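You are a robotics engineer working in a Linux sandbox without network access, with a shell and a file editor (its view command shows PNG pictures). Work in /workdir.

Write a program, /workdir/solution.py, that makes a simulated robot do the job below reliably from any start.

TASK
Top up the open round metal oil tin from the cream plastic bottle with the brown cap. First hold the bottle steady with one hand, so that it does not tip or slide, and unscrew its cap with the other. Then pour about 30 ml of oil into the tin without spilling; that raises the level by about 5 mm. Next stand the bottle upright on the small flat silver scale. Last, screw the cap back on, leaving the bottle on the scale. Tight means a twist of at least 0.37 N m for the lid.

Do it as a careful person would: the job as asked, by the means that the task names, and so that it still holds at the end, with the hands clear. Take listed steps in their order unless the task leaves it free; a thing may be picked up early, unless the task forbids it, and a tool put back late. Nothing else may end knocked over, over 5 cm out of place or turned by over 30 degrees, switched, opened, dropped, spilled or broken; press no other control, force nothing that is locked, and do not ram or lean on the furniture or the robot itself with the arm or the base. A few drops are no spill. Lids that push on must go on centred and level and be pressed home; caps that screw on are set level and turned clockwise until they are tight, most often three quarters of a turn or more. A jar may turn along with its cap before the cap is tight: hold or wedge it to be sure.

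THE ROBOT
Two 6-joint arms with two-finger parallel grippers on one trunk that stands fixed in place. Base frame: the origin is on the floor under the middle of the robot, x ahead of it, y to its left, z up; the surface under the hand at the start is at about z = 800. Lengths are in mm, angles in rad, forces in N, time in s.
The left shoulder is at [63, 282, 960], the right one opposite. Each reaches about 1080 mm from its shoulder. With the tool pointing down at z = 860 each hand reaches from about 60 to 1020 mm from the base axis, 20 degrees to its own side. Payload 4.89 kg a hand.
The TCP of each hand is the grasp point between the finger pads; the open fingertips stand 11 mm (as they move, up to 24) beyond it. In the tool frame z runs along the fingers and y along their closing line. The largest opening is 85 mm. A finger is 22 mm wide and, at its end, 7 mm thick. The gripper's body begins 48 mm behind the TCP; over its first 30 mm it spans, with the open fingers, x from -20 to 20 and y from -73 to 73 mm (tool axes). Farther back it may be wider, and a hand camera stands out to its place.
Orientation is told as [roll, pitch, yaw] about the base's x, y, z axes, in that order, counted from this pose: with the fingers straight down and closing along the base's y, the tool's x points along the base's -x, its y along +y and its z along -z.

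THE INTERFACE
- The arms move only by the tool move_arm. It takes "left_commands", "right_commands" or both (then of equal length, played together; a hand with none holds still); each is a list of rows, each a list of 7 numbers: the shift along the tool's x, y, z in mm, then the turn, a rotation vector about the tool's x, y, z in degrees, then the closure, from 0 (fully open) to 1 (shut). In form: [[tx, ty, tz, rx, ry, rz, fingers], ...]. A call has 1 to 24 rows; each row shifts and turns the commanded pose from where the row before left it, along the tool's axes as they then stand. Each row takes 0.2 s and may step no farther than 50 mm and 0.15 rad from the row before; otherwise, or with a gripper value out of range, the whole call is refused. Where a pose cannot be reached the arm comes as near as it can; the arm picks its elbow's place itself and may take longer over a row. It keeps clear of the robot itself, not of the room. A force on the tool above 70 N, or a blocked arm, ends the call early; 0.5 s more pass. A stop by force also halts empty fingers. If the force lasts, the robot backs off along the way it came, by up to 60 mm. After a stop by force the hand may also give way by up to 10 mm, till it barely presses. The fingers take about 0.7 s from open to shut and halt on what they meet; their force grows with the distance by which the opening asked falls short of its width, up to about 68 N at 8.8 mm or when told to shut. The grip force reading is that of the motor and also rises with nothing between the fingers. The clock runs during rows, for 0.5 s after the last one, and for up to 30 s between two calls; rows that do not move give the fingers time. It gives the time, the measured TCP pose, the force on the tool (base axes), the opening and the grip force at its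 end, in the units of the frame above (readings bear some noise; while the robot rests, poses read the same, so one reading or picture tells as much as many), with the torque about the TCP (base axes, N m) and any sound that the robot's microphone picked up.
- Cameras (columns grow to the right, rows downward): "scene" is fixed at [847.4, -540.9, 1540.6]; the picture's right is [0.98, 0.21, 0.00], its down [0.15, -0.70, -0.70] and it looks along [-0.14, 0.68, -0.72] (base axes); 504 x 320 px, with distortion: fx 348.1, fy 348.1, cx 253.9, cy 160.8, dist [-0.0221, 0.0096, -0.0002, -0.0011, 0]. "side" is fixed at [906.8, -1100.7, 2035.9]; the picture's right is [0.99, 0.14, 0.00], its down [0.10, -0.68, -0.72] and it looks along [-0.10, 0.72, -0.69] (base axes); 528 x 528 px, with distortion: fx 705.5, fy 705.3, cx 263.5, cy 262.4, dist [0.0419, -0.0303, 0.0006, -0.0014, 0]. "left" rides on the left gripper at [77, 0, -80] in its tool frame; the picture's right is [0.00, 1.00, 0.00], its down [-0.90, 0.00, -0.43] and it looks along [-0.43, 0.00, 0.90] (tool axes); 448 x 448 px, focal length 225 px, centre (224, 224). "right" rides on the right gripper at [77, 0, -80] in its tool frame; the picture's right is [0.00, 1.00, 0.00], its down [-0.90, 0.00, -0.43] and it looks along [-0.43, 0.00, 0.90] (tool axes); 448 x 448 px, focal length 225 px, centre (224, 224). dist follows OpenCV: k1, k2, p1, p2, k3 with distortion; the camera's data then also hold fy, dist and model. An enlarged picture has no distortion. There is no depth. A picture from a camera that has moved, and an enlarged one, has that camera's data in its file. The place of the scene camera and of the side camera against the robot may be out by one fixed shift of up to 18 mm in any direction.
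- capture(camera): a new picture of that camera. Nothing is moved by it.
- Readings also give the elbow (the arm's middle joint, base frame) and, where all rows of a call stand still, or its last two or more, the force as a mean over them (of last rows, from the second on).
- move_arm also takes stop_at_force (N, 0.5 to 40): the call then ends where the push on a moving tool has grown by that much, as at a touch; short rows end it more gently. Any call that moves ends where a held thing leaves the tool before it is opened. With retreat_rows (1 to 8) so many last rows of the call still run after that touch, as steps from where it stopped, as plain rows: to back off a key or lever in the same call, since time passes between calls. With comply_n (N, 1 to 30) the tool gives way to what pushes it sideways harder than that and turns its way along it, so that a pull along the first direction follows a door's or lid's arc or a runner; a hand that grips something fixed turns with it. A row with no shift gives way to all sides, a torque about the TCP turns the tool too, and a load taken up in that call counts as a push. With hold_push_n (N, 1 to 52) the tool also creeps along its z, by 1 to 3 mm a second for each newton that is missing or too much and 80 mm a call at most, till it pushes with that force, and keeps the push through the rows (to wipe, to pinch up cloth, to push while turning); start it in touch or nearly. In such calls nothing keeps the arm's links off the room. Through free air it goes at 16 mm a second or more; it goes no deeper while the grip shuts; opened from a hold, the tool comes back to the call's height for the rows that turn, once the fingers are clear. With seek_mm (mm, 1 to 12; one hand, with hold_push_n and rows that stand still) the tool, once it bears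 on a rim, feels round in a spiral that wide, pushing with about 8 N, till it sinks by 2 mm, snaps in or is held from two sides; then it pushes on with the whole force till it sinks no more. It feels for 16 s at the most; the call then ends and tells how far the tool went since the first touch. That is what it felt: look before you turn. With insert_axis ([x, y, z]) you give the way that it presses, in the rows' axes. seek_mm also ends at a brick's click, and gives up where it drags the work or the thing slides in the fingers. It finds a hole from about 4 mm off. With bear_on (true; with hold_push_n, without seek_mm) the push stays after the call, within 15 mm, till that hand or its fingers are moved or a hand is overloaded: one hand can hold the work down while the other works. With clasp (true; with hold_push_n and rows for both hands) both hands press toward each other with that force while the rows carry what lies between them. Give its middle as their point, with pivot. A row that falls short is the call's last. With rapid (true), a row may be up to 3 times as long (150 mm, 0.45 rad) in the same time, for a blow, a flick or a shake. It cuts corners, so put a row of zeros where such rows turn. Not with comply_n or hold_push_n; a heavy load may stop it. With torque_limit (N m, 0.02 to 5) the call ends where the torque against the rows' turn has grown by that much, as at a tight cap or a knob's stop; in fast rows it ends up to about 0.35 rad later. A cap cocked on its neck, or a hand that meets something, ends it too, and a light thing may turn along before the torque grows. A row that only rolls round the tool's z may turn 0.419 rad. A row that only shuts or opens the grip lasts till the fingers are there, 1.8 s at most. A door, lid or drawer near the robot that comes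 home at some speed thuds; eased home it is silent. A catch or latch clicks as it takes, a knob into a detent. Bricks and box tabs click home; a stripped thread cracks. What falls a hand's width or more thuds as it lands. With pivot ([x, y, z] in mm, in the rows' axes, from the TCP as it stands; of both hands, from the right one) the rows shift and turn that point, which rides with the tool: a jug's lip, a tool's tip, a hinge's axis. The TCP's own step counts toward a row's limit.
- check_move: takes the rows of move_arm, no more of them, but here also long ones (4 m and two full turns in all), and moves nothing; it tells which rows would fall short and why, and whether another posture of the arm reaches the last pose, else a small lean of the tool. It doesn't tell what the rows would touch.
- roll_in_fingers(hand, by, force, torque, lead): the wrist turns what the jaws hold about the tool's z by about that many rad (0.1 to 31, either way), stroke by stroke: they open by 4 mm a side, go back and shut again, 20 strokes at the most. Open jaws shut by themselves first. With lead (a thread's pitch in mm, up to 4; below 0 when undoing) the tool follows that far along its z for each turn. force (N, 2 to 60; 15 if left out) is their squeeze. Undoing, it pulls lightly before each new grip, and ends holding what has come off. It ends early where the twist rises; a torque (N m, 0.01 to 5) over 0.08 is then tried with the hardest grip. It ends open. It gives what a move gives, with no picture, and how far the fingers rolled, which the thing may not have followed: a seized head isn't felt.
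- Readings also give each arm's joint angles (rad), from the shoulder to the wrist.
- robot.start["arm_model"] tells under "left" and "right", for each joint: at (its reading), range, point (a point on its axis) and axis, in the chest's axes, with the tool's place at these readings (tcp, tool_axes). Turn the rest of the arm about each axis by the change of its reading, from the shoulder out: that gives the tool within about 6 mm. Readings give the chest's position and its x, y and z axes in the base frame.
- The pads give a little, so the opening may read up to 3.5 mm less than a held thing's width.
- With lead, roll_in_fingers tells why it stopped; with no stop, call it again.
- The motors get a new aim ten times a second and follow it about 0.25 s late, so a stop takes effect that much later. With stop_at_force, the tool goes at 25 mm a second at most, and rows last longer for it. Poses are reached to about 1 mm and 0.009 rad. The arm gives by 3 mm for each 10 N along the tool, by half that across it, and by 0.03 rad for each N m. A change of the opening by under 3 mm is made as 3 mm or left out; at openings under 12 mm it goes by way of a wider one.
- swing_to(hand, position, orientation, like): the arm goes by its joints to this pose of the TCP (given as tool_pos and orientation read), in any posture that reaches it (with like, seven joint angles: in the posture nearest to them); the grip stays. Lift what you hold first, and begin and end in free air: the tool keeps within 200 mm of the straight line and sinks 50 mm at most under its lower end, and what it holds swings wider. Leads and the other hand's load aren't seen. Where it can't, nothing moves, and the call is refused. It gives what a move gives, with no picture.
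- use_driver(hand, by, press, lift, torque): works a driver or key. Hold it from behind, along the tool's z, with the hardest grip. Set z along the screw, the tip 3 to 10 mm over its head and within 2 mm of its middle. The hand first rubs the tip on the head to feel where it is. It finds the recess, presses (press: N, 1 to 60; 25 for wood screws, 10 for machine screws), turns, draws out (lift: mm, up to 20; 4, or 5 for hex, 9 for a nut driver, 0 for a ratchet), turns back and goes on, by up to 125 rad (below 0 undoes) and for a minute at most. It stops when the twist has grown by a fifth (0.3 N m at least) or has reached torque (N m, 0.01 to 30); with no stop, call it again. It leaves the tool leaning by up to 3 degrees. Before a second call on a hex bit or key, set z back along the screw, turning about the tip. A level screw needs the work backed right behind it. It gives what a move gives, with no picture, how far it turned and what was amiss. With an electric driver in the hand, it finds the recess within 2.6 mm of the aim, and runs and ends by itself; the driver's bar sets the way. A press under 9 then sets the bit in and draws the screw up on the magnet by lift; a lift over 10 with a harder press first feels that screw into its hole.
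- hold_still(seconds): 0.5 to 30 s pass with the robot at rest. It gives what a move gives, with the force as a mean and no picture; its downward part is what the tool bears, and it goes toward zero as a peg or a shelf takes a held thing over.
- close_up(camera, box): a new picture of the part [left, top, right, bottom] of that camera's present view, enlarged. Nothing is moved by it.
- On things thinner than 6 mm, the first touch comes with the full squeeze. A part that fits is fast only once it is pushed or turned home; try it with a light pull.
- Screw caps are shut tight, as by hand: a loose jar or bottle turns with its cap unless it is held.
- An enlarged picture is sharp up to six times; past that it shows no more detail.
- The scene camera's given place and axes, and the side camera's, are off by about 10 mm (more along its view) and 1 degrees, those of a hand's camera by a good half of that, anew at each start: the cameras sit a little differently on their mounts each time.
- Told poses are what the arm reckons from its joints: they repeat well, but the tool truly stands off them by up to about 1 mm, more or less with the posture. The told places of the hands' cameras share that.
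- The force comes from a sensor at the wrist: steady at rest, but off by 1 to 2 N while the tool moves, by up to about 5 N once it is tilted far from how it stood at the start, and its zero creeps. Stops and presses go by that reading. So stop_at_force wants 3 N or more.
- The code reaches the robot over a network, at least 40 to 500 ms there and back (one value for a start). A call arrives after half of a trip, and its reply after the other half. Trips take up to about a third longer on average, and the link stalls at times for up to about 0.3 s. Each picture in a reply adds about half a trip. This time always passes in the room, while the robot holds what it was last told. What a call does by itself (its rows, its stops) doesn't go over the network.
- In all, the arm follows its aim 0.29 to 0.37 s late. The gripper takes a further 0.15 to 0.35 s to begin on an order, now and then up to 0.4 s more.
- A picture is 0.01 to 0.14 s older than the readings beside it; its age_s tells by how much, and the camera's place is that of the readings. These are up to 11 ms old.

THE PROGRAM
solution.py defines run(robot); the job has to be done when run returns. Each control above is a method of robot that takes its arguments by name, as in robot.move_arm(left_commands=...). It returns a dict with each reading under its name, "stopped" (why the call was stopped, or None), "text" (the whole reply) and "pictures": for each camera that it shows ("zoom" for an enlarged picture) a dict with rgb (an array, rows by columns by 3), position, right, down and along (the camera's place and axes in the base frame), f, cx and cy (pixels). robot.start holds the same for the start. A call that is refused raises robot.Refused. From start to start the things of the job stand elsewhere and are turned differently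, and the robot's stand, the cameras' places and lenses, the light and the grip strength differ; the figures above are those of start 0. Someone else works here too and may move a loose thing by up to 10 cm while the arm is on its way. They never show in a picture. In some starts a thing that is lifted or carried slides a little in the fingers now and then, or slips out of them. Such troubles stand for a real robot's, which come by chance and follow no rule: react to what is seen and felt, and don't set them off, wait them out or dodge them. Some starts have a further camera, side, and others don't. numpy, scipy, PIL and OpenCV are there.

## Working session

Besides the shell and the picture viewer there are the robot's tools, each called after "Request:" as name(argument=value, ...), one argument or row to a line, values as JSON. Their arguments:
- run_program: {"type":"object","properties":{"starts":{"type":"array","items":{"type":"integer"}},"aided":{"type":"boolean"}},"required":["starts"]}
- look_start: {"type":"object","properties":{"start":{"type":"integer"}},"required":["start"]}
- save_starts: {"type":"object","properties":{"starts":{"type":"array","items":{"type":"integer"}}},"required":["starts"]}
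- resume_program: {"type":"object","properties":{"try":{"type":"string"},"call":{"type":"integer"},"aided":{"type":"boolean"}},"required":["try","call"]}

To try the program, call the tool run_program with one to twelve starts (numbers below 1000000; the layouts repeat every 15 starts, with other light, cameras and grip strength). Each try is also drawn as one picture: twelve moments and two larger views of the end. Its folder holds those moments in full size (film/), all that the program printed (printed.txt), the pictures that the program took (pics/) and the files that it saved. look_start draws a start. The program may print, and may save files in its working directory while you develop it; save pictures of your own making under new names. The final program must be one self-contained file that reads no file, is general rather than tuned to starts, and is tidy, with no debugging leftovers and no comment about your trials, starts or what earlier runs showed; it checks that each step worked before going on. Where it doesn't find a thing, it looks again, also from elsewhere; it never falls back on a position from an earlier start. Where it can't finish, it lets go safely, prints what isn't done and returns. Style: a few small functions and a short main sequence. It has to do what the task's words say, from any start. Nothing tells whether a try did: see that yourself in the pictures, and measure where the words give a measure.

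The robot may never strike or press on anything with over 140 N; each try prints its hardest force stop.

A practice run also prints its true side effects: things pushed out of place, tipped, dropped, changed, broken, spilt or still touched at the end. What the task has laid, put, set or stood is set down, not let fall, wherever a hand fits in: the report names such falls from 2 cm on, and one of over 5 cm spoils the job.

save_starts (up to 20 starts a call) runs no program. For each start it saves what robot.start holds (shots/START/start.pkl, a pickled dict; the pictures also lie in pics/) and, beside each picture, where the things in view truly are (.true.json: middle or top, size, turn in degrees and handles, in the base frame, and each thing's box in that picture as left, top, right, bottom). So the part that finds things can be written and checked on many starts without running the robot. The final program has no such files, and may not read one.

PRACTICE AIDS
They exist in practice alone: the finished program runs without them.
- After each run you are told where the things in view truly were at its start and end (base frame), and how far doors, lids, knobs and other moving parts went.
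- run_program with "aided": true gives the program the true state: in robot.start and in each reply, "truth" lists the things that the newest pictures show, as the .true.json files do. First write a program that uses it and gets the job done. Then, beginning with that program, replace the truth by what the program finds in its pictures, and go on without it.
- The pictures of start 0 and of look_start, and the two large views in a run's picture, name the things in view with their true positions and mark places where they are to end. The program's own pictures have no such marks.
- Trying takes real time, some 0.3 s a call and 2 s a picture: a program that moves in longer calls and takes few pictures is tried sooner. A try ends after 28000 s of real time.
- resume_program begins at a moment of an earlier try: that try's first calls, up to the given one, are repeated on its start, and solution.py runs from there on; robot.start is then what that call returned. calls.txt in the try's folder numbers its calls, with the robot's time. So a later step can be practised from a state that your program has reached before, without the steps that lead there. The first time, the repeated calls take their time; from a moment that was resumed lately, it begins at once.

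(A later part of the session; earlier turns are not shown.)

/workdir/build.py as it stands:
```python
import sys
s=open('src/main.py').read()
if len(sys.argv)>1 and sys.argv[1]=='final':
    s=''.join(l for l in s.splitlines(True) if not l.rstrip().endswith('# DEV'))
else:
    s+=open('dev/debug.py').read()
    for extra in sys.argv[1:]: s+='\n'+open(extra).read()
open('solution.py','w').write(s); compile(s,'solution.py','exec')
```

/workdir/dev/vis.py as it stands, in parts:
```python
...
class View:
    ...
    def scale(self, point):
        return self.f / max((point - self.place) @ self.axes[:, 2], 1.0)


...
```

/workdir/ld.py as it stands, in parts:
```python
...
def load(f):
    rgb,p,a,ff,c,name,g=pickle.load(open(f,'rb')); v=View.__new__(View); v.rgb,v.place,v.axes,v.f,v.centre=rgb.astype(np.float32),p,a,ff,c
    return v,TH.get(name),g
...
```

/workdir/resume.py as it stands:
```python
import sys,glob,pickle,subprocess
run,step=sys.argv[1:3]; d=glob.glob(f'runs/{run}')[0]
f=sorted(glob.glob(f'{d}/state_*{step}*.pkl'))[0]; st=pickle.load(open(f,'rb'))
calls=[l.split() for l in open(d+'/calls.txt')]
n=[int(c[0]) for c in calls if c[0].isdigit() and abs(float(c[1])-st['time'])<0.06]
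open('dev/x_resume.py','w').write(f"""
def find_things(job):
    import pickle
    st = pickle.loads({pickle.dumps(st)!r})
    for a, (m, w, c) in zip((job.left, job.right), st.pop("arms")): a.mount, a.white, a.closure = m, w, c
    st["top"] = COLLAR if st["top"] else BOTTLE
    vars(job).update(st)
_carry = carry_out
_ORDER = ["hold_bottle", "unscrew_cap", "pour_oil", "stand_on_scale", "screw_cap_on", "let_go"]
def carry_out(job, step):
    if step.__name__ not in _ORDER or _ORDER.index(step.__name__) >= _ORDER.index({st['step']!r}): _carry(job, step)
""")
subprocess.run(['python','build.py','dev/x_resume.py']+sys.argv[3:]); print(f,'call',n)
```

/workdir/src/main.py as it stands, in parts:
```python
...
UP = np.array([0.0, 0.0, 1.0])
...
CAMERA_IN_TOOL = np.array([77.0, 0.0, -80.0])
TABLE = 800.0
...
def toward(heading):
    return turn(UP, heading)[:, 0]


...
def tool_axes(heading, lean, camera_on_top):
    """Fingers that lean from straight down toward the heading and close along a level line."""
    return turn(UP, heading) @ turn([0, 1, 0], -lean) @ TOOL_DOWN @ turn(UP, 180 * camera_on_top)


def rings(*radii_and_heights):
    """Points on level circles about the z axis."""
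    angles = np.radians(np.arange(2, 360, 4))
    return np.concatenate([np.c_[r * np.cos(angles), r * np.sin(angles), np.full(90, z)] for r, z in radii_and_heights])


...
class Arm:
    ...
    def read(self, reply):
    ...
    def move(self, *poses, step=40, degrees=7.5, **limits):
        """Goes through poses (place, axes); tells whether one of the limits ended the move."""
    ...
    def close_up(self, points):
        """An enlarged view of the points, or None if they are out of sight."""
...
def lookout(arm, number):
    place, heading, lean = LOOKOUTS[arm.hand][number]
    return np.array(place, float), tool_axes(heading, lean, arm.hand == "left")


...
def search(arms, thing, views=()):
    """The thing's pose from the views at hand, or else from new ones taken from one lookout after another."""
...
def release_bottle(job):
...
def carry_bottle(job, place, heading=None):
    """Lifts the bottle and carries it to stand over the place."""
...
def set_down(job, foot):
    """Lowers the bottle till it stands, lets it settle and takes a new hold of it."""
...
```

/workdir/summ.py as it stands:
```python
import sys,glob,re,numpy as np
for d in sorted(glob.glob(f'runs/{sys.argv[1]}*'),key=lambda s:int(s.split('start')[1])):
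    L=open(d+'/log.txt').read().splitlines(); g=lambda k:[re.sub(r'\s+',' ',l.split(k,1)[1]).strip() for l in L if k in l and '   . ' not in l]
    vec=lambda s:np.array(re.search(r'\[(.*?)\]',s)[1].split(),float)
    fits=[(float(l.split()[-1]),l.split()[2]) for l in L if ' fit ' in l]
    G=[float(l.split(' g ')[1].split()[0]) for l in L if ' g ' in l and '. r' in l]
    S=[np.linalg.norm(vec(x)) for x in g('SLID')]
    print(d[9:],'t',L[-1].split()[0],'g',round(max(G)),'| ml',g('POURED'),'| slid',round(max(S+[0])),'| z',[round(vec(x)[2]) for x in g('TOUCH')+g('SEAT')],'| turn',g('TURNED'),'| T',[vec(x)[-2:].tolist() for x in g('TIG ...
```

```bash
cd /workdir; python summ.py 026; grep -v '   \. ' runs/026_start54/log.txt | cut -c1-200 | sed -n 20,80p
```

```text
start20 t 311.8 g 69 | ml ['29.1 92'] | slid 2 | z [4, 4] | turn ['256'] | T [[0.53, 0.59]] | low []  
start24 t 334.0 g 71 | ml ['28.3 90'] | slid 1 | z [5, 4] | turn ['255'] | T [[0.58, 0.61]] | low []  
start25 t 406.0 g 68 | ml ['31.0 94'] | slid 3 | z [13, 3] | turn ['254'] | T [[0.5, 0.58]] | low []  
start26 t 339.9 g 63 | ml ['28.6 93'] | slid 4 | z [4, 3] | turn ['250'] | T [[0.57, 0.58]] | low [(0.58, '1')]  
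start27 t 342.2 g 78 | ml ['28.4 93'] | slid 1 | z [5, 5] | turn ['255'] | T [[0.48, 0.55]] | low []  
start28 t 353.5 g 60 | ml ['31.2 91'] | slid 1 | z [13, 4] | turn ['254'] | T [[0.55, 0.63]] | low []  
start29 t 299.3 g 70 | ml ['28.7 91'] | slid 2 | z [11, 2] | turn ['255'] | T [[0.53, 0.6]] | low []  
start35 t 376.4 g 66 | ml ['27.9 91'] | slid 3 | z [13, 4] | turn ['254'] | T [[0.59, 0.63]] | low []  
start51 t 278.3 g 78 | ml ['30.2 90'] | slid 1 | z [13, 4] | turn ['253'] | T [[0.55, 0.58]] | low []  
start52 t 384.1 g 71 | ml ['28.6 89'] | slid 1 | z [5, 5] | turn ['253'] | T [[0.56, 0.63]] | low []  
start53 t 353.3 g 66 | ml ['29.1 92'] | slid 2 | z [4, 4] | turn ['252'] | T [[0.51, 0.53]] | low []  
start54 t 326.1 g 71 | ml ['29.6 90'] | slid 7 | z [14, 4] | turn ['257'] | T [[0.6, 0.65]] | low []  ['stopped in row 6 (left hand): the held thing left the tool; ']
 107.4    pull -0.3
 108.9    fit 9 right bottle's collar [713.76 151.69 800.11] d [0.15 1.21 0.75] 1.0
 108.9 INHAND [ 1.4   0.28 10.34]
 114.4 == pour_oil
 116.7 AGAIN stopped in row 6 (left hand): the held thing left the tool; the commanded pose is now the measured one
 124.4    fit 10 left bottle's collar [723.07 146.22 797.04] d [  9.07  -5.08 -11.96] 0.96
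 127.6    fit 11 left bottle's collar [722.61 146.91 798.14] d [-0.46  0.68  1.1 ] 0.96
 129.6    fit 12 left bottle's collar [723.47 147.55 798.85] d [0.86 0.64 0.71] 0.93
 131.4    fit 13 left bottle's collar [723.08 148.59 799.5 ] d [-0.39  1.04  0.65] 0.86
 133.4    fit 14 left bottle's collar [724.16 148.08 799.56] d [ 1.08 -0.51  0.06] 0.89
 138.6 == pour_oil
 141.6    fit 15 left bottle's collar [723.75 149.38 870.19] d [0.2  1.1  0.59] 0.91
 141.6 SLID 0 [ 0.54 -1.09 -0.33] True
 146.4    fit 16 right tin [855.29  98.89 796.15] d [2.01 6.4  1.25] 0.97
 146.4    fit 17 left bottle's collar [845.36 153.14 865.72] d [-4.66 -0.96 -4.37] 0.84
 146.4 SLID 0 [-4.59 -0.35 -4.19] True
 150.7    fit 18 left bottle's collar [857.11 221.46 851.32] d [ 0.    0.12 -0.39] 0.75
 150.7 SLID 45 [-4.94 -0.17 -4.12] True
 152.6    fit 19 left bottle's collar [858.85 230.18 844.45] d [ 0.15 -0.25 -0.09] 0.77
 152.6 SLID 50 [-4.78  0.04 -3.97] True
 154.4    fit 20 left bottle's collar [859.83 238.65 846.27] d [0.04 0.05 0.35] 0.8
 154.4 SLID 55 [-4.62 -0.27 -3.99] True
 156.3    fit 21 left bottle's collar [860.77 246.98 847.72] d [-0.35  0.04 -0.07] 0.8
 156.3 SLID 60 [-4.73 -0.19 -4.32] True
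 158.2    fit 22 left bottle's collar [862.72 251.96 847.58] d [ 0.43 -0.21 -0.73] 0.8
 158.2 SLID 65 [-4.8   0.49 -3.79] True
 160.1    fit 23 left bottle's collar [864.51 257.07 849.96] d [ 0.02 -0.08  0.5 ] 0.8
 160.1 SLID 70 [-4.55  0.06 -3.86] True
 161.9    fit 24 left bottle's collar [865.9  260.58 849.44] d [0.2  0.02 0.42] 0.77
 161.9 SLID 73 [-4.42 -0.37 -3.73] True
 163.7    fit 25 left bottle's collar [866.87 262.49 852.08] d [-0.39 -0.12 -0.29] 0.8
 163.7 SLID 76 [-4.41 -0.01 -4.08] True
 165.6    fit 26 left bottle's collar [868.99 264.41 857.59] d [0.26 0.33 0.16] 0.8
 165.6 SLID 78 [-4.68 -0.28 -3.83] True
 167.5    fit 27 left bottle's collar [868.61 264.97 862.78] d [-0.09 -0.42 -0.08] 0.8
 167.5 SLID 80 [-4.29 -0.11 -3.93] True
 169.4    fit 28 left bottle's collar [869.98 266.67 867.28] d [ 0.03 -0.15 -0.51] 0.84
 169.4 SLID 82 [-4.21  0.41 -3.82] True
 171.2    fit 29 left bottle's collar [870.94 266.21 871.45] d [-0.11  0.54  0.43] 0.8
 171.2 SLID 83 [-4.7  -0.06 -3.98] True
 173.3    fit 30 left bottle's collar [870.75 266.99 873.46] d [-0.26 -0.46 -0.44] 0.82
 173.3 SLID 85 [-4.3   0.45 -4.18] True
 175.2    fit 31 left bottle's collar [870.96 267.42 876.72] d [0.32 0.35 0.61] 0.8
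 175.2 SLID 85 [-4.58 -0.23 -3.96] True
 177.0    fit 32 left bottle's collar [872.53 267.12 879.31] d [ 0.21  0.25 -0.37] 0.8
 177.0 SLID 87 [-4.84  0.08 -3.68] True
 180.5 POUR 87.6 3.5 0.4
 181.8 POUR 88.1 5.3 1.4
 183.1 POUR 88.1 7.9 2.0
 184.4 POUR 88.1 9.7 1.3
 185.8 POUR 88.1 10.5 0.6
 187.1 POUR 88.6 11.7 0.9
 188.4 POUR 89.1 12.8 0.8
 189.8 POUR 89.6 16.0 2.3
 191.2 POUR 89.6 20.0 2.9
 192.5 POUR 89.6 23.0 2.3
 193.8 POUR 89.6 24.1 0.8
 195.2 POUR 90.0 24.3 0.2
 196.5 POUR 90.5 26.9 2.0
 197.9 POUR 90.5 30.2 2.4
 202.4 POURED 29.6 90
```

View /workdir/runs/026_start54/film.png

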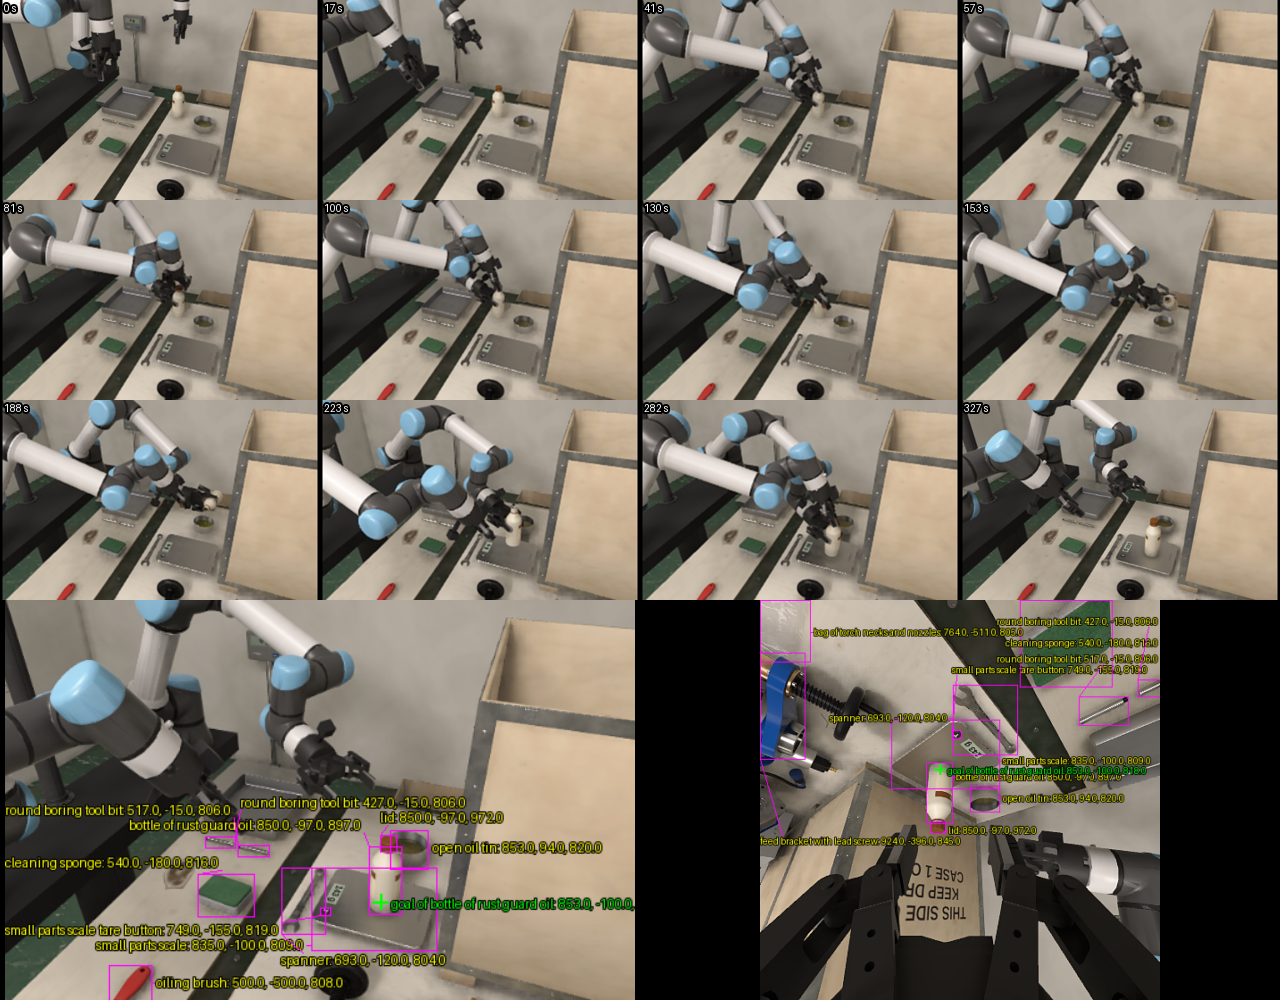

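```bash
cd /workdir; awk '$1>=113 && $1<=143' runs/026_start54/log.txt | cut -c1-190; ls runs/026_start54 runs/026_start54/film | tr '\n' ' ' | cut -c1-1500
```

```text
 114.4       . r [ 793.6  -37.7 1004.3] F [-0.5  0.7 -0.1] T [-0.13 -0.03 -0.06] w 29.2 g 70.7  
 114.4 == pour_oil
 116.7       . l [713.7 151.2 953. ] F [ 3.7  0.9 -0.9] T [-0.16 -0.2  -0.19] w 26.5 g 12.9 stopped in row 6 (left hand): the held thing left the tool; the comman 
 116.7 AGAIN stopped in row 6 (left hand): the held thing left the tool; the commanded pose is now the measured one
 117.7       . r [ 793.5  -37.6 1004.3] F [-0.49  0.71 -0.26] T [-0.18  0.02 -0.05] w 29.2 g 71.0  
 119.0       . r [ 793.2  -37.6 1005.2] F [-0.4  0.6  0. ] T [-0.14 -0.02 -0.04] w 29.2 g 70.9  
 120.1       . l [714.  151.3 955.8] F [4.36 0.32 4.74] T [-0.12 -0.18 -0.19] w 23.5 g 70.6  
 122.5       . l [713.9 151.3 955.8] F [ 4.39  0.1  -0.78] T [-0.13 -0.13 -0.18] w 84.8 g 0.0  
 124.4       . l [ 612.7  193.8 1083.1] F [ 4.3  0.3 -0.5] T [-0.08 -0.03 -0.19] w 84.8 g 0.1  
 124.4    fit 10 left bottle's collar [723.07 146.22 797.04] d [  9.07  -5.08 -11.96] 0.96
 126.0       . l [ 612.8  193.6 1083.2] F [ 4.21  0.36 -0.72] T [-0.09 -0.05 -0.22] w 84.8 g 0.0  
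 127.6       . l [ 602.9  195.7 1010.2] F [ 4.2  0.1 -0.6] T [-0.08 -0.03 -0.16] w 84.8 g 0.1  
 127.6    fit 11 left bottle's collar [722.61 146.91 798.14] d [-0.46  0.68  1.1 ] 0.96
 129.6       . l [643.5 178.8 911.6] F [ 4.3  0.6 -0.8] T [-0.11 -0.06 -0.21] w 84.8 g 0.1  
 129.6    fit 12 left bottle's collar [723.47 147.55 798.85] d [0.86 0.64 0.71] 0.93
 131.4       . l [682.3 164.7 886.4] F [ 4.2  0.4 -1. ] T [-0.13 -0.1  -0.21] w 84.8 g 0.1  
 131.4    fit 13 left bottle's collar [723.08 148.59 799.5 ] d [-0.39  1.04  0.65] 0.86
 133.4       . l [722.5 148.4 883.1] F [ 4.2  0.3 -0.7] T [-0.11 -0.05 -0.22] w 84.8 g 0.1  
 133.4    fit 14 left bottle's collar [724.16 148.08 799.56] d [ 1.08 -0.51  0.06] 0.89
 135.0       . l [724.7 148.5 882.1] F [ 4.3  0.1 -0.5] T [-0.07 -0.03 -0.16] w 84.8 g 0.1  
 137.5       . l [724.7 148.4 882.2] F [ 4.02  0.27 -0.65] T [-0.08 -0.06 -0.21] w 53.5 g 69.1  
 138.6       . l [724.7 148.4 882.2] F [ 3.93  0.26 -0.76] T [-0.08 -0.11 -0.17] w 53.5 g 69.1  
 138.6 == pour_oil
 140.6       . l [723.9 148.3 952.7] F [ 3.9  0.3 -2.5] T [-0.12 -0.06 -0.17] w 53.5 g 69.0  
 141.6       . l [723.8 148.2 952.6] F [ 3.84  0.33 -2.57] T [-0.1  -0.05 -0.18] w 53.5 g 69.3  
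 141.6    fit 15 left bottle's collar [723.75 149.38 870.19] d [0.2  1.1  0.59] 0.91
 141.6 SLID 0 [ 0.54 -1.09 -0.33] True
runs/026_start54: calls.txt film film.png fit001.jpg fit001.pkl fit002.jpg fit002.pkl fit003.jpg fit003.pkl fit004.jpg fit004.pkl fit005.jpg fit005.pkl fit006.jpg fit006.pkl fit007.jpg fit007.pkl fit008.jpg fit008.pkl fit009.jpg fit009.pkl fit010.jpg fit010.pkl fit011.jpg fit011.pkl fit012.jpg fit012.pkl fit013.jpg fit013.pkl fit014.jpg fit014.pkl fit015.jpg fit015.pkl fit016.jpg fit016.pkl fit017.jpg fit017.pkl fit018.jpg fit018.pkl fit019.jpg fit019.pkl fit020.jpg fit020.pkl fit021.jpg fit021.pkl fit022.jpg fit022.pkl fit023.jpg fit023.pkl fit024.jpg fit024.pkl fit025.jpg fit025.pkl fit026.jpg fit026.pkl fit027.jpg fit027.pkl fit028.jpg fit028.pkl fit029.jpg fit029.pkl fit030.jpg fit030.pkl fit031.jpg fit031.pkl fit032.jpg fit032.pkl fit033.jpg fit033.pkl fit034.jpg fit034.pkl fit035.jpg fit035.pkl fit036.jpg fit036.pkl fit037.jpg fit037.pkl fit038.jpg fit038.pkl log.txt pics printed.txt solution.py state_016.2_hold_bottle.pkl state_031.9_unscrew_cap.pkl state_114.4_pour_oil.pkl state_138.6_pour_oil.pkl state_205.8_stand_on_scale.pkl state_235.4_screw_cap_on.pkl state_316.1_let_go.pkl  runs/026_start54/film: 00_0s.png 01_17s.png 02_41s.png 03_57s.png 04_81s.png 05_100s.png 06_130s.png 07_153s.png 08_188s.png 09_223s.png 10_282s.png 11_327s.png 
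```

```bash
cd /workdir; cat > dev/x_weigh.py <<'EOF'
def read_display(job, name):
    r = job.right
    r.move(lookout(job.right, 0))
    p = job.scale[:3] + 18*UP - 85*toward(job.scale[3])
    axes = tool_axes(20, 25, False)
    r.move((p + 210*UP - 120*toward(20) - axes @ CAMERA_IN_TOOL, axes))
    v = r.close_up(p + rings((45, 0)))
    cv2.imwrite(name, np.clip(v.rgb, 0, 255).astype(np.uint8)[:, :, ::-1])
def unscrew_cap(job):
    pan = np.r_[job.scale[:2], TABLE + 18] + 10 * toward(job.scale[3])
    carry_bottle(job, pan); set_down(job, pan); release_bottle(job)
    read_display(job, "before.png")
def pour_oil(job): pass
def stand_on_scale(job): pass
def screw_cap_on(job): pass
def let_go(job): pass
EOF
python resume.py 026_start54 unscrew_cap dev/x_weigh.py; python resume.py 026_start28 unscrew_cap dev/x_weigh.py; python resume.py 026_start35 unscrew_cap dev/x_weigh.py;  python resume.py 026_start54 unscrew_cap dev/x_weigh.py; ls runs/026_start35/pics | tail -3
```

```text
runs/026_start54/state_031.9_unscrew_cap.pkl call [31]
runs/026_start28/state_037.7_unscrew_cap.pkl call [31]
runs/026_start35/state_039.5_unscrew_cap.pkl call [31]
runs/026_start54/state_031.9_unscrew_cap.pkl call [31]
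306_left.png
307_zoom.json
307_zoom.png
```

Request:
resume_program(
  try="026_start54",
  call=31,
)

```text
start 54: the program ran to its end; ended at 183 s after 156 calls; force stops 1, the hardest at 71 N; side effects: none; picture: runs/027_start54/film.png
truly, at the start (base frame, mm): bottle of rust guard oil middle [713.0, 150.0, 879.0], turned -159.0 degrees; open oil tin middle [853.0, 94.0, 820.0], turned 141.0 degrees; small parts scale pan top [853.0, -100.0, 818.0], turned -90.0 degrees; lid middle [713.0, 150.0, 953.0], turned -159.0 degrees; cleaning sponge middle [540.0, -180.0, 816.0]; round boring tool bit middle [517.0, -15.0, 806.0], turned -90.0 degrees; spanner middle [693.0, -120.0, 804.0], turned -89.0 degrees; round boring tool bit middle [427.0, -15.0, 806.0], turned -90.0 degrees; small parts scale tare button middle [749.0, -155.0, 819.0], slid to -0.0 (shut 0.0, open 2.0); steel parts tray middle [450.0, 145.0, 817.0], turned -90.0 degrees; small parts scale middle [835.0, -100.0, 809.0], turned -90.0 degrees
truly, at the end (base frame, mm): bottle of rust guard oil middle [841.0, -98.0, 897.0], turned -176.0 degrees; open oil tin middle [853.0, 94.0, 820.0], turned 141.0 degrees; small parts scale pan top [853.0, -100.0, 818.0], turned -90.0 degrees; lid middle [841.0, -98.0, 971.0], turned -176.0 degrees; small parts scale tare button middle [749.0, -155.0, 819.0], slid to -0.0 (shut 0.0, open 2.0); spanner middle [693.0, -120.0, 804.0], turned -89.0 degrees; small parts scale middle [835.0, -100.0, 809.0], turned -90.0 degrees; cleaning sponge middle [540.0, -180.0, 816.0]; round boring tool bit middle [517.0, -15.0, 806.0], turned -90.0 degrees; round boring tool bit middle [427.0, -15.0, 806.0], turned -90.0 degrees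; feed bracket with lead screw middle [924.0, -396.0, 845.0], turned 10.0 degrees; bearing ring of the feed bracket middle [973.0, -372.0, 846.0], turned to 0.0 degrees (shut 0.0, open 360.0); steel parts tray middle [450.0, 145.0, 817.0], turned -90.0 degrees; nozzle of the short torch neck middle [710.0, -482.0, 809.0], turned -148.0 degrees; nozzle of the long torch neck middle [696.0, -510.0, 809.0], turned -128.0 degrees; short torch neck middle [743.0, -501.0, 809.0], turned -148.0 degrees
truly, parts that move: small parts scale tare button slides from 0 (shut) to 2 (open) mm: -0 at the start, -0 to -0 on the way, -0 at the end; bearing ring of the feed bracket turns from 0 (shut) to 360 (open) degrees: 0 at the start, 0 to 0 on the way, 0 at the end; wing nut of the short-handled threaded sleeve turns from -1440 (shut) to 7743 (open) degrees: -0.3 at the start, -0.3 to -0.3 on the way, -0.3 at the end; lead screw turns from 0 (shut) to -24840 (open) degrees: -0 at the start, -0 to -0 on the way, -0 at the end
In unscrew_cap: stopped in row 6 (left hand): the held thing left the tool; the commanded pose is now the measured one.
In unscrew_cap: stopped in row 19 (left hand): the force on the tool passed its limit at 71 N (the readings are from after the stop); the commanded pose is now the measured one.
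In unscrew_cap: the right hand does not reach its aim.
In unscrew_cap: the bottle was not found.
```

```bash
cd /workdir; cut -c1-170 runs/027_start54/log.txt | head -90
```

```text
  31.9       . l [713.5 150.9 883.2] F [ 3.53 -0.22  1.61] T [-0.08 -0.18 -0.19] w 53.5 g 69.2  
  31.9       . r [ 560.9 -219.8 1150.8] F [-0.88  0.16  0.82] T [-0.06  0.   -0.03] w 85.3 g 0.1  
  31.9 == unscrew_cap
  33.8       . l [713.7 151.2 951.7] F [ 4.5  0.1 -0.7] T [-0.09 -0.04 -0.18] w 33.6 g 1.7 stopped in row 6 (left hand): the held thing left the tool; the comman 
  33.8 AGAIN stopped in row 6 (left hand): the held thing left the tool; the commanded pose is now the measured one
  35.4       . r [ 560.9 -219.8 1150.7] F [-0.81  0.1   0.67] T [-0.06 -0.07 -0.04] w 48.3 g 0.1  
  40.9       . r [ 793.4  -36.8 1005.5] F [-0.3  0.1  0.2] T [-0.06 -0.02  0.  ] w 48.3 g 0.2  
  41.9       . l [713.6 151.3 951.8] F [ 3.91  0.17 -0.87] T [-0.11 -0.02 -0.18] w 28.8 g 70.2  
  43.7       . l [713.6 151.3 951.9] F [ 4.14  0.11 -0.85] T [-0.1  -0.06 -0.17] w 85.3 g 0.0  
  45.7       . l [ 611.7  193.  1081.4] F [ 4.3  0.4 -1. ] T [-0.11 -0.1  -0.23] w 85.3 g 0.0  
  45.7    spot bottle [717.5 147.5 800. ] 0 0.261
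  45.7    fit 1 left bottle [716.42 148.75 799.67] d [-1.08  1.25 -0.33] 0.74
  47.5       . l [ 611.7  192.9 1081.5] F [ 4.37  0.03 -1.01] T [-0.11 -0.11 -0.24] w 85.3 g 0.0  
  48.8       . l [ 596.3  198.9 1013.1] F [ 4.6  0.  -0.9] T [-0.08 -0.09 -0.19] w 85.3 g 0.1  
  48.8    fit 2 left bottle [716.72 149.1  799.54] d [ 0.3   0.35 -0.12] 0.88
  50.9       . l [637.9 181.  912.2] F [ 4.   0.5 -0.9] T [-0.1  -0.07 -0.2 ] w 85.3 g 0.0  
  50.9    fit 3 left bottle [718.79 149.53 798.57] d [ 2.07  0.42 -0.97] 0.9
  52.7       . l [677.  167.  886.5] F [ 3.8  0.1 -0.4] T [-0.09 -0.02 -0.14] w 85.3 g 0.0  
  52.7    fit 4 left bottle [719.66 149.71 798.86] d [0.86 0.19 0.28] 0.86
  54.5       . l [719.3 149.4 881.7] F [ 4.3  0.5 -0.5] T [-0.08 -0.02 -0.24] w 85.3 g 0.1  
  54.5    fit 5 left bottle [719.55 150.08 799.37] d [-0.11  0.36  0.51] 0.89
  56.1       . l [720.2 150.2 882.3] F [ 4.   0.1 -0.8] T [-0.1  -0.08 -0.17] w 85.3 g 0.1  
  58.6       . l [720.1 150.1 882.5] F [ 3.87  0.02 -1.03] T [-0.11 -0.1  -0.17] w 53.5 g 69.3  
  59.6       . l [720.1 150.1 882.5] F [ 3.87  0.06 -1.12] T [-0.11 -0.13 -0.19] w 53.5 g 68.9  
  59.6 == unscrew_cap
  61.7       . l [720.2 150.3 953. ] F [ 4.2 -0.1 -2.6] T [-0.1  -0.07 -0.15] w 53.5 g 69.1  
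  62.7       . l [720.2 150.3 953. ] F [ 4.37 -0.01 -2.65] T [-0.1  -0.06 -0.16] w 53.5 g 68.8  
  67.7       . l [839.3 -72.9 949.6] F [ 6.6  1.9 -4.5] T [-0.29 -0.05 -0.4 ] w 58.4 g 67.8 stopped in row 19 (left hand): the force on the tool passed its limit  {'stops
  67.7 AGAIN stopped in row 19 (left hand): the force on the tool passed its limit at 71 N (the readings are from after the stop); the commanded pose is now the measured 
  68.7       . r [ 801.6  -66.1 1007.6] F [-1.17  0.1   0.4 ] T [-0.05 -0.12 -0.04] w 47.7 g 0.0  {'stops so far': '1, the hardest at 71 N'}
  68.7 AGAIN the right hand does not reach its aim
  69.8       . r [ 801.6  -66.2 1007.8] F [-0.85  0.35  0.17] T [-0.1  -0.08 -0.05] w 47.7 g 0.0  {'stops so far': '1, the hardest at 71 N'}
  73.4       . r [ 779.  -202.8 1004.9] F [ 0.   1.3 -0.5] T [-0.17 -0.02 -0.05] w 47.7 g 0.0  {'stops so far': '1, the hardest at 71 N'}
  74.4       . l [838.1 -72.8 951.5] F [ 4.31  0.06 -2.59] T [-0.1  -0.08 -0.35] w 58.4 g 66.7  {'stops so far': '1, the hardest at 71 N'}
  76.1       . l [838.1 -72.8 951.5] F [ 4.34 -0.16 -1.59] T [-0.11 -0.1  -0.29] w 85.3 g 0.1  {'stops so far': '1, the hardest at 71 N'}
  77.9       . l [ 748.6   -8.8 1080.8] F [ 4.3  0.  -1.3] T [-0.14 -0.14 -0.29] w 85.3 g 0.0  {'stops so far': '1, the hardest at 71 N'}
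  77.9    spot bottle [842.5 -82.5 800. ] 0 0.22
  77.9    fit 6 left bottle [843.07 -85.9  818.26] d [ 0.57 -3.4  18.26] 0.81
  77.9    fit 7 right bottle [ 815.43 -130.45  808.04] d [-27.07 -47.95   8.04] 0.1
  77.9    spot bottle [850.  -72.5 800. ] 0 0.151
  77.9    fit 8 left bottle [ 923.16 -112.16  708.07] d [ 73.16 -39.66 -91.93] 0.28
  77.9    fit 9 right bottle [846.51 -84.33 809.54] d [ -3.49 -11.83   9.54] 0.22
  77.9    spot bottle [882.5 -32.5 800. ] 0 0.14
  77.9    fit 10 left bottle [892.69 -34.22 790.91] d [10.19 -1.72 -9.09] 0.32
  77.9    fit 11 right bottle [879.95 -42.8  805.21] d [ -2.55 -10.3    5.21] 0.35
  83.2       . l [ 620.1  310.4 1080.4] F [ 2.2  0.  -0.3] T [-0.03  0.06 -0.18] w 85.3 g 0.1  {'stops so far': '1, the hardest at 71 N'}
  85.4       . r [ 640.1 -280.5 1099.3] F [-0.4  0.7  0.1] T [-0.11 -0.01 -0.04] w 47.7 g 0.0  {'stops so far': '1, the hardest at 71 N'}
  85.4    spot bottle [847.5 -80.  800. ] 0 0.24
  85.4    fit 12 left bottle [847.53 -89.93 801.33] d [ 0.03 -9.93  1.33] 0.25
  85.4    fit 13 right bottle [845.39 -84.75 816.95] d [-2.11 -4.75 16.95] 0.86
  85.4    spot bottle [867.5 -62.5 800. ] 0 0.096
  85.4    fit 14 left bottle [874.48 -82.07 789.37] d [  6.98 -19.57 -10.63] 0.35
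  85.4    fit 15 right bottle [845.35 -84.88 816.96] d [-22.15 -22.38  16.96] 0.86
  85.4    spot bottle [847.5 -92.5 800. ] 0 0.093
  85.4    fit 16 left bottle [846.88 -88.6  810.26] d [-0.62  3.9  10.26] 0.38
  85.4    fit 17 right bottle [ 729.64 -200.8   858.25] d [-117.86 -108.3    58.25] 0.08
  90.3       . l [ 560.1  150.1 1080.2] F [ 4.1  0.7 -0.1] T [-0.11  0.21  0.05] w 85.3 g 0.1  {'stops so far': '1, the hardest at 71 N'}
  92.9       . r [ 558.7  -30.9 1130.2] F [-0.3  1.3  1.2] T [-0.13  0.03 -0.11] w 47.7 g 0.0  {'stops so far': '1, the hardest at 71 N'}
  92.9    spot bottle [850. -85. 800.] 0 0.369
  92.9    fit 18 left bottle [847.93 -90.08 804.75] d [-2.07 -5.08  4.75] 0.14
  92.9    fit 19 right bottle [846.86 -85.65 815.82] d [-3.14 -0.65 15.82] 0.88
  92.9    spot bottle [842.5 -75.  800. ] 0 0.131
  92.9    fit 20 left bottle [806.8  -49.25 816.66] d [-35.7   25.75  16.66] 0.17
  92.9    fit 21 right bottle [701.53 -56.39 859.18] d [-140.97   18.61   59.18] 0.14
  92.9    spot bottle [870.  -62.5 800. ] 0 0.053
  92.9    fit 22 left bottle [850.77 -48.09 813.86] d [-19.23  14.41  13.86] 0.32
  92.9    fit 23 right bottle [886.48 -60.84 791.56] d [16.48  1.66 -8.44] 0.28
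  97.3       . l [ 560.1  229.3 1089.4] F [2.3 0.1 0.1] T [-0.06  0.18 -0.04] w 85.3 g 0.0  {'stops so far': '1, the hardest at 71 N'}
  99.3       . r [ 559.1 -219.5 1149.1] F [-0.2  0.9  0. ] T [-0.14  0.   -0.08] w 47.7 g 0.2  {'stops so far': '1, the hardest at 71 N'}
  99.3    spot bottle [850. -85. 800.] 0 0.42
  99.3    fit 24 left bottle [846.85 -87.   809.09] d [-3.15 -2.    9.09] 0.31
  99.3    fit 25 right bottle [846.21 -84.67 815.89] d [-3.79  0.33 15.89] 0.9
  99.3    spot bottle [840.  -77.5 800. ] 0 0.134
  99.3    fit 26 left bottle [821.96 -57.64 824.  ] d [-18.04  19.86  24.  ] 0.12
  99.3    fit 27 right bottle [853.85 -81.32 810.07] d [13.85 -3.82 10.07] 0.39
  99.3    spot bottle [ 870.  -107.5  800. ] 0 0.098
  99.3    fit 28 left bottle [843.82 -83.78 818.32] d [-26.18  23.72  18.32] 0.62
  99.3    fit 29 right bottle [ 865.59 -112.59  802.44] d [-4.41 -5.09  2.44] 0.42
 103.3       . l [ 599.6  200.7 1100. ] F [ 1.1  0.6 -0.9] T [-0.13  0.03 -0.01] w 85.3 g 0.1  {'stops so far': '1, the hardest at 71 N'}
 105.5       . r [ 540.8 -160.8 1100. ] F [ 0.   0.3 -0.5] T [-0.05 -0.01  0.  ] w 47.7 g 0.0  {'stops so far': '1, the hardest at 71 N'}
 105.5    spot bottle [850.  -82.5 800. ] 0 0.122
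 105.5    fit 30 right bottle [781.13 -93.13 847.26] d [-68.87 -10.63  47.26] 0.11
 105.5    spot bottle [840. -75. 800.] 0 0.042
 105.5    fit 31 left bottle [828.58 -61.27 820.88] d [-11.42  13.73  20.88] 0.12
 105.5    fit 32 right bottle [ 721.69 -101.84  882.46] d [-118.31  -26.84   82.46] 0.12
 105.5    spot bottle [875. -70. 800.] 0 0.039
 105.5    fit 33 right bottle [ 708.82 -103.73  899.09] d [-166.18  -33.73   99.09] 0.12
 105.5 AGAIN the bottle was not found
 108.3       . r [ 540.7 -160.9 1100.4] F [ 0.18  0.16 -0.39] T [-0.04  0.04 -0.02] w 47.7 g 0.1  {'stops so far': '1, the hardest at 71 N'}
 113.3       . r [ 792.9  -36.5 1004.6] F [-0.4  0.7 -0.3] T [-0.11 -0.04 -0.06] w 47.7 g 0.0  {'stops so far': '1, the hardest at 71 N'}
```

View /workdir/runs/027_start54/film.png

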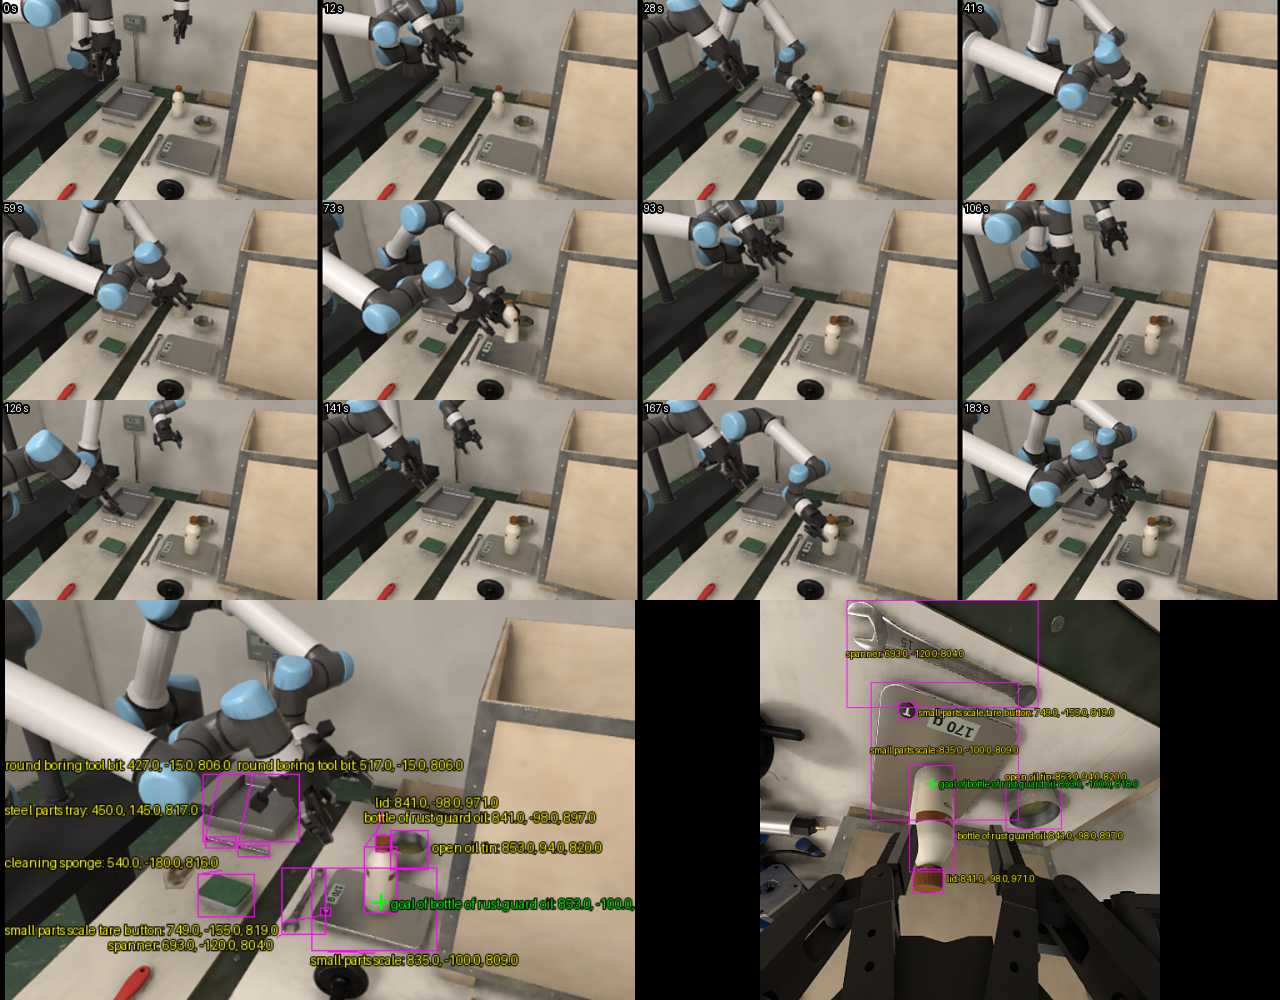

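```bash
cd /workdir; python - <<'EOF'
import cv2,numpy as np,glob
from PIL import Image
ims=[]
for d in ['027_start54','026_start54']:
    im=cv2.imread(f'runs/{d}/film.png')[600:1000,760:1160]
    ims.append(cv2.resize(im[60:220,120:280],None,fx=4,fy=4,interpolation=cv2.INTER_CUBIC))
cv2.imwrite('my/a.png',np.hstack([cv2.rotate(i,cv2.ROTATE_180) for i in ims]))
EOF
```

```text
(no output)
```

View /workdir/my/a.png

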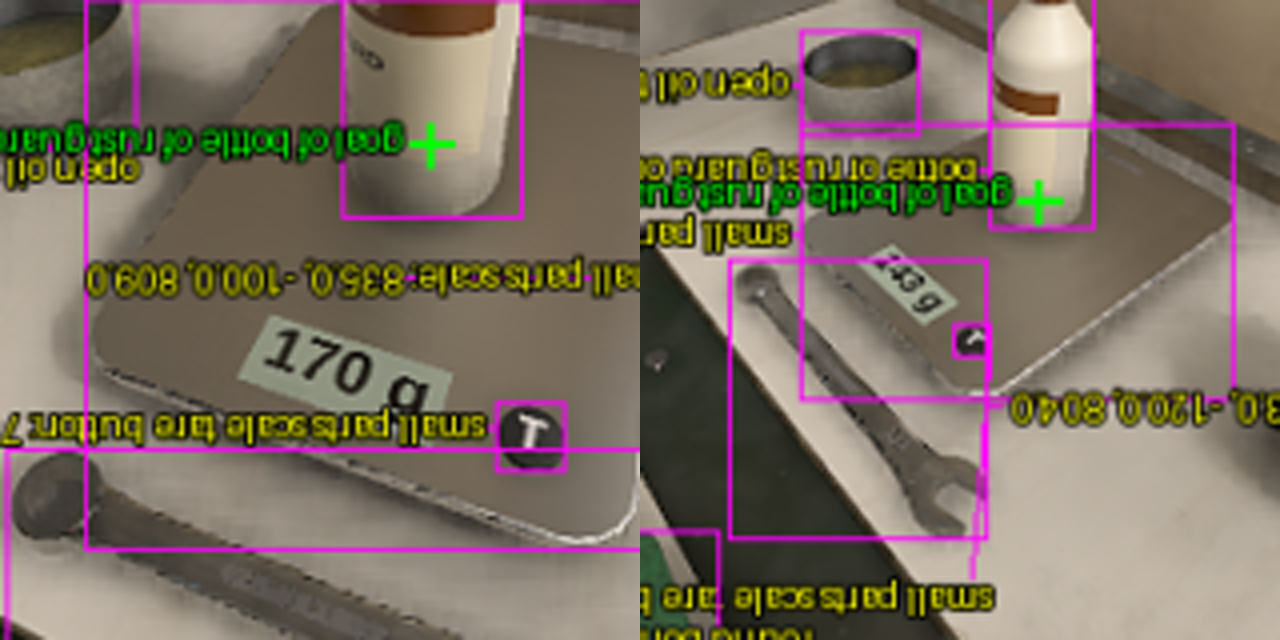

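```bash
cd /workdir; python - <<'EOF'
import glob,re,numpy as np,collections,pickle
by=collections.defaultdict(list)
for d in sorted(glob.glob('runs/0*')):
    try: L=open(d+'/log.txt').read().splitlines()
    except Exception: continue
    n=int(d.split('start')[1])
    g=[l for l in L if re.search(r'\. l \[.* w 5[345]\.\d g [5-9]\d',l)]
    if not g or not L[0].split()[0] in('0.0',): continue
    v=np.array(re.search(r'\[(.*?)\]',g[0])[1].split(),float)
    by[n%15].append((d[5:],v[:2].round()))
for k in sorted(by):
    P=np.array([p for _,p in by[k]]); m=np.median(P,0)
    print(k,len(P),m,[(d,p-m) for d,p in by[k] if np.linalg.norm(p-m)>5])
EOF
```

```text
0 3 [812. 137.] []
1 3 [768.  81.] []
2 4 [753.5 194. ] []
3 3 [ 621. -143.] []
4 7 [809. 127.] []
5 6 [788.  53.] [('026_start35', array([-4.,  5.]))]
6 2 [797.   57.5] []
7 3 [738. 241.] []
8 3 [820.  84.] []
9 3 [713. 150.] []
10 2 [824.5  35.5] []
11 4 [756.   87.5] []
12 3 [766. 200.] []
13 3 [754. 146.] []
14 3 [694. 245.] []
```

```bash
cd /workdir; grep -v '   \. ' runs/026_start35/log.txt | head -24 | cut -c1-150; grep -v '   \. ' runs/022_start48/log.txt | head -16 | cut -c1-150; python - <<'EOF'
import json,glob
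for s in range(15):
    T={}
    for f in glob.glob(f'shots/{s}/**/*.true.json',recursive=True):
        j=json.load(open(f)); j=j if isinstance(j,list) else j.get('things',j)
        for t in j: T[t['name']]=t
    print(s,[(k[:8],[round(x) for x in (T[k].get('middle') or T[k].get('top'))[:2]]) for k in T if k in('bottle of rust guard oil','open oil tin','small parts scale pan','steel parts tray')])
EOF
```

```text
  18.6 left mount [ -3.94   5.94 -11.77  -0.    -0.02  -0.01] [1.06 1.   0.93]
  18.6 right mount [ 2.3   7.93 -4.02  0.09  0.03 -0.26] [1.06 1.01 0.94]
  18.6    spot bottle [792.5  50.  800. ] 0 0.232
  18.6    fit 1 left bottle [788.85  57.96 810.87] d [-3.65  7.96 10.87] 0.62
  18.6    spot tin [950. 130. 800.] 0 0.428
  18.6    fit 2 left tin [948.   133.82 807.49] d [-2.    3.82  7.49] 0.96
  18.6    spot scale [ 945.  -102.5  800. ] 0 0.598
  18.6    fit 3 right scale [ 946.21 -102.38  799.78   -0.11] d [ 1.21  0.12 -0.22 -0.11] 0.75
  18.6 == hold_bottle
  25.2    fit 4 left bottle [784.8   59.32 807.88] d [-4.04  1.37 -2.99] 0.75
  27.9    fit 5 left bottle [784.57  58.79 806.31] d [-0.24 -0.54 -1.57] 0.85
  30.9    fit 6 left bottle [784.44  58.29 806.11] d [-0.13 -0.5  -0.2 ] 0.9
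  33.4    fit 7 left bottle [784.42  57.81 805.43] d [-0.02 -0.48 -0.68] 0.89
  39.5 == unscrew_cap
  47.1    fit 8 right bottle [789.73  54.65 800.72] d [ 5.32 -3.15 -4.71] 0.78
  62.4    pull -5.6
  78.4    pull -8.4
  94.1    pull -5.7
 109.9    pull -6.6
 125.9    pull -1.0
 127.5    fit 9 right bottle's collar [790.16  54.55 800.23] d [ 5.74 -3.26 -5.21] 0.98
 127.5 INHAND [-0.39  0.   11.18]
 133.1 == pour_oil
 137.1    fit 10 left bottle's collar [785.18  59.39 869.95] d [0.98 1.43 0.25] 0.93
  15.5 left mount [-2.46 -5.13 -4.54  0.04  0.13 -0.08] [1.   1.02 0.98]
  15.5 right mount [-2.53 -4.64  3.61  0.1   0.27  0.22] [1.01 1.01 0.97]
  15.5    spot bottle 620.0 -145.0 0 0.132
  15.5    fit 1 right bottle [ 621.95 -143.33  799.94] d [ 1.95  1.67 -0.06] 0.86
  15.5    spot tin 812.5 185.0 0 0.617
  15.5    fit 2 left tin [810.55 183.7  795.41] d [-1.95 -1.3  -4.59] 0.94
  15.5    spot scale 887.5 -147.5 0 0.648
  15.5    fit 3 right scale [ 878.68 -151.48  806.35   -0.48] d [-8.82 -3.98  6.35 -0.48] 0.92
  15.5 == hold_bottle
  20.6    fit 4 left bottle [ 619.62 -143.68  799.21] d [-2.33 -0.35 -0.73] 0.75
  22.3    fit 5 left bottle [ 620.72 -144.05  799.04] d [ 1.1  -0.36 -0.17] 0.82
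  23.9    fit 6 left bottle [ 620.88 -144.12  799.26] d [ 0.16 -0.07  0.22] 0.9
  25.5    fit 7 left bottle [ 620.95 -144.27  799.17] d [ 0.07 -0.15 -0.08] 0.79
  30.2 == unscrew_cap
  34.1    fit 8 right bottle [ 620.84 -142.93  800.09] d [-0.11  1.33  0.92] 0.78
  45.4    pull -6.1Traceback (most recent call last):
  File "<stdin>", line 7, in <module>
TypeError: 'NoneType' object is not subscriptable
```

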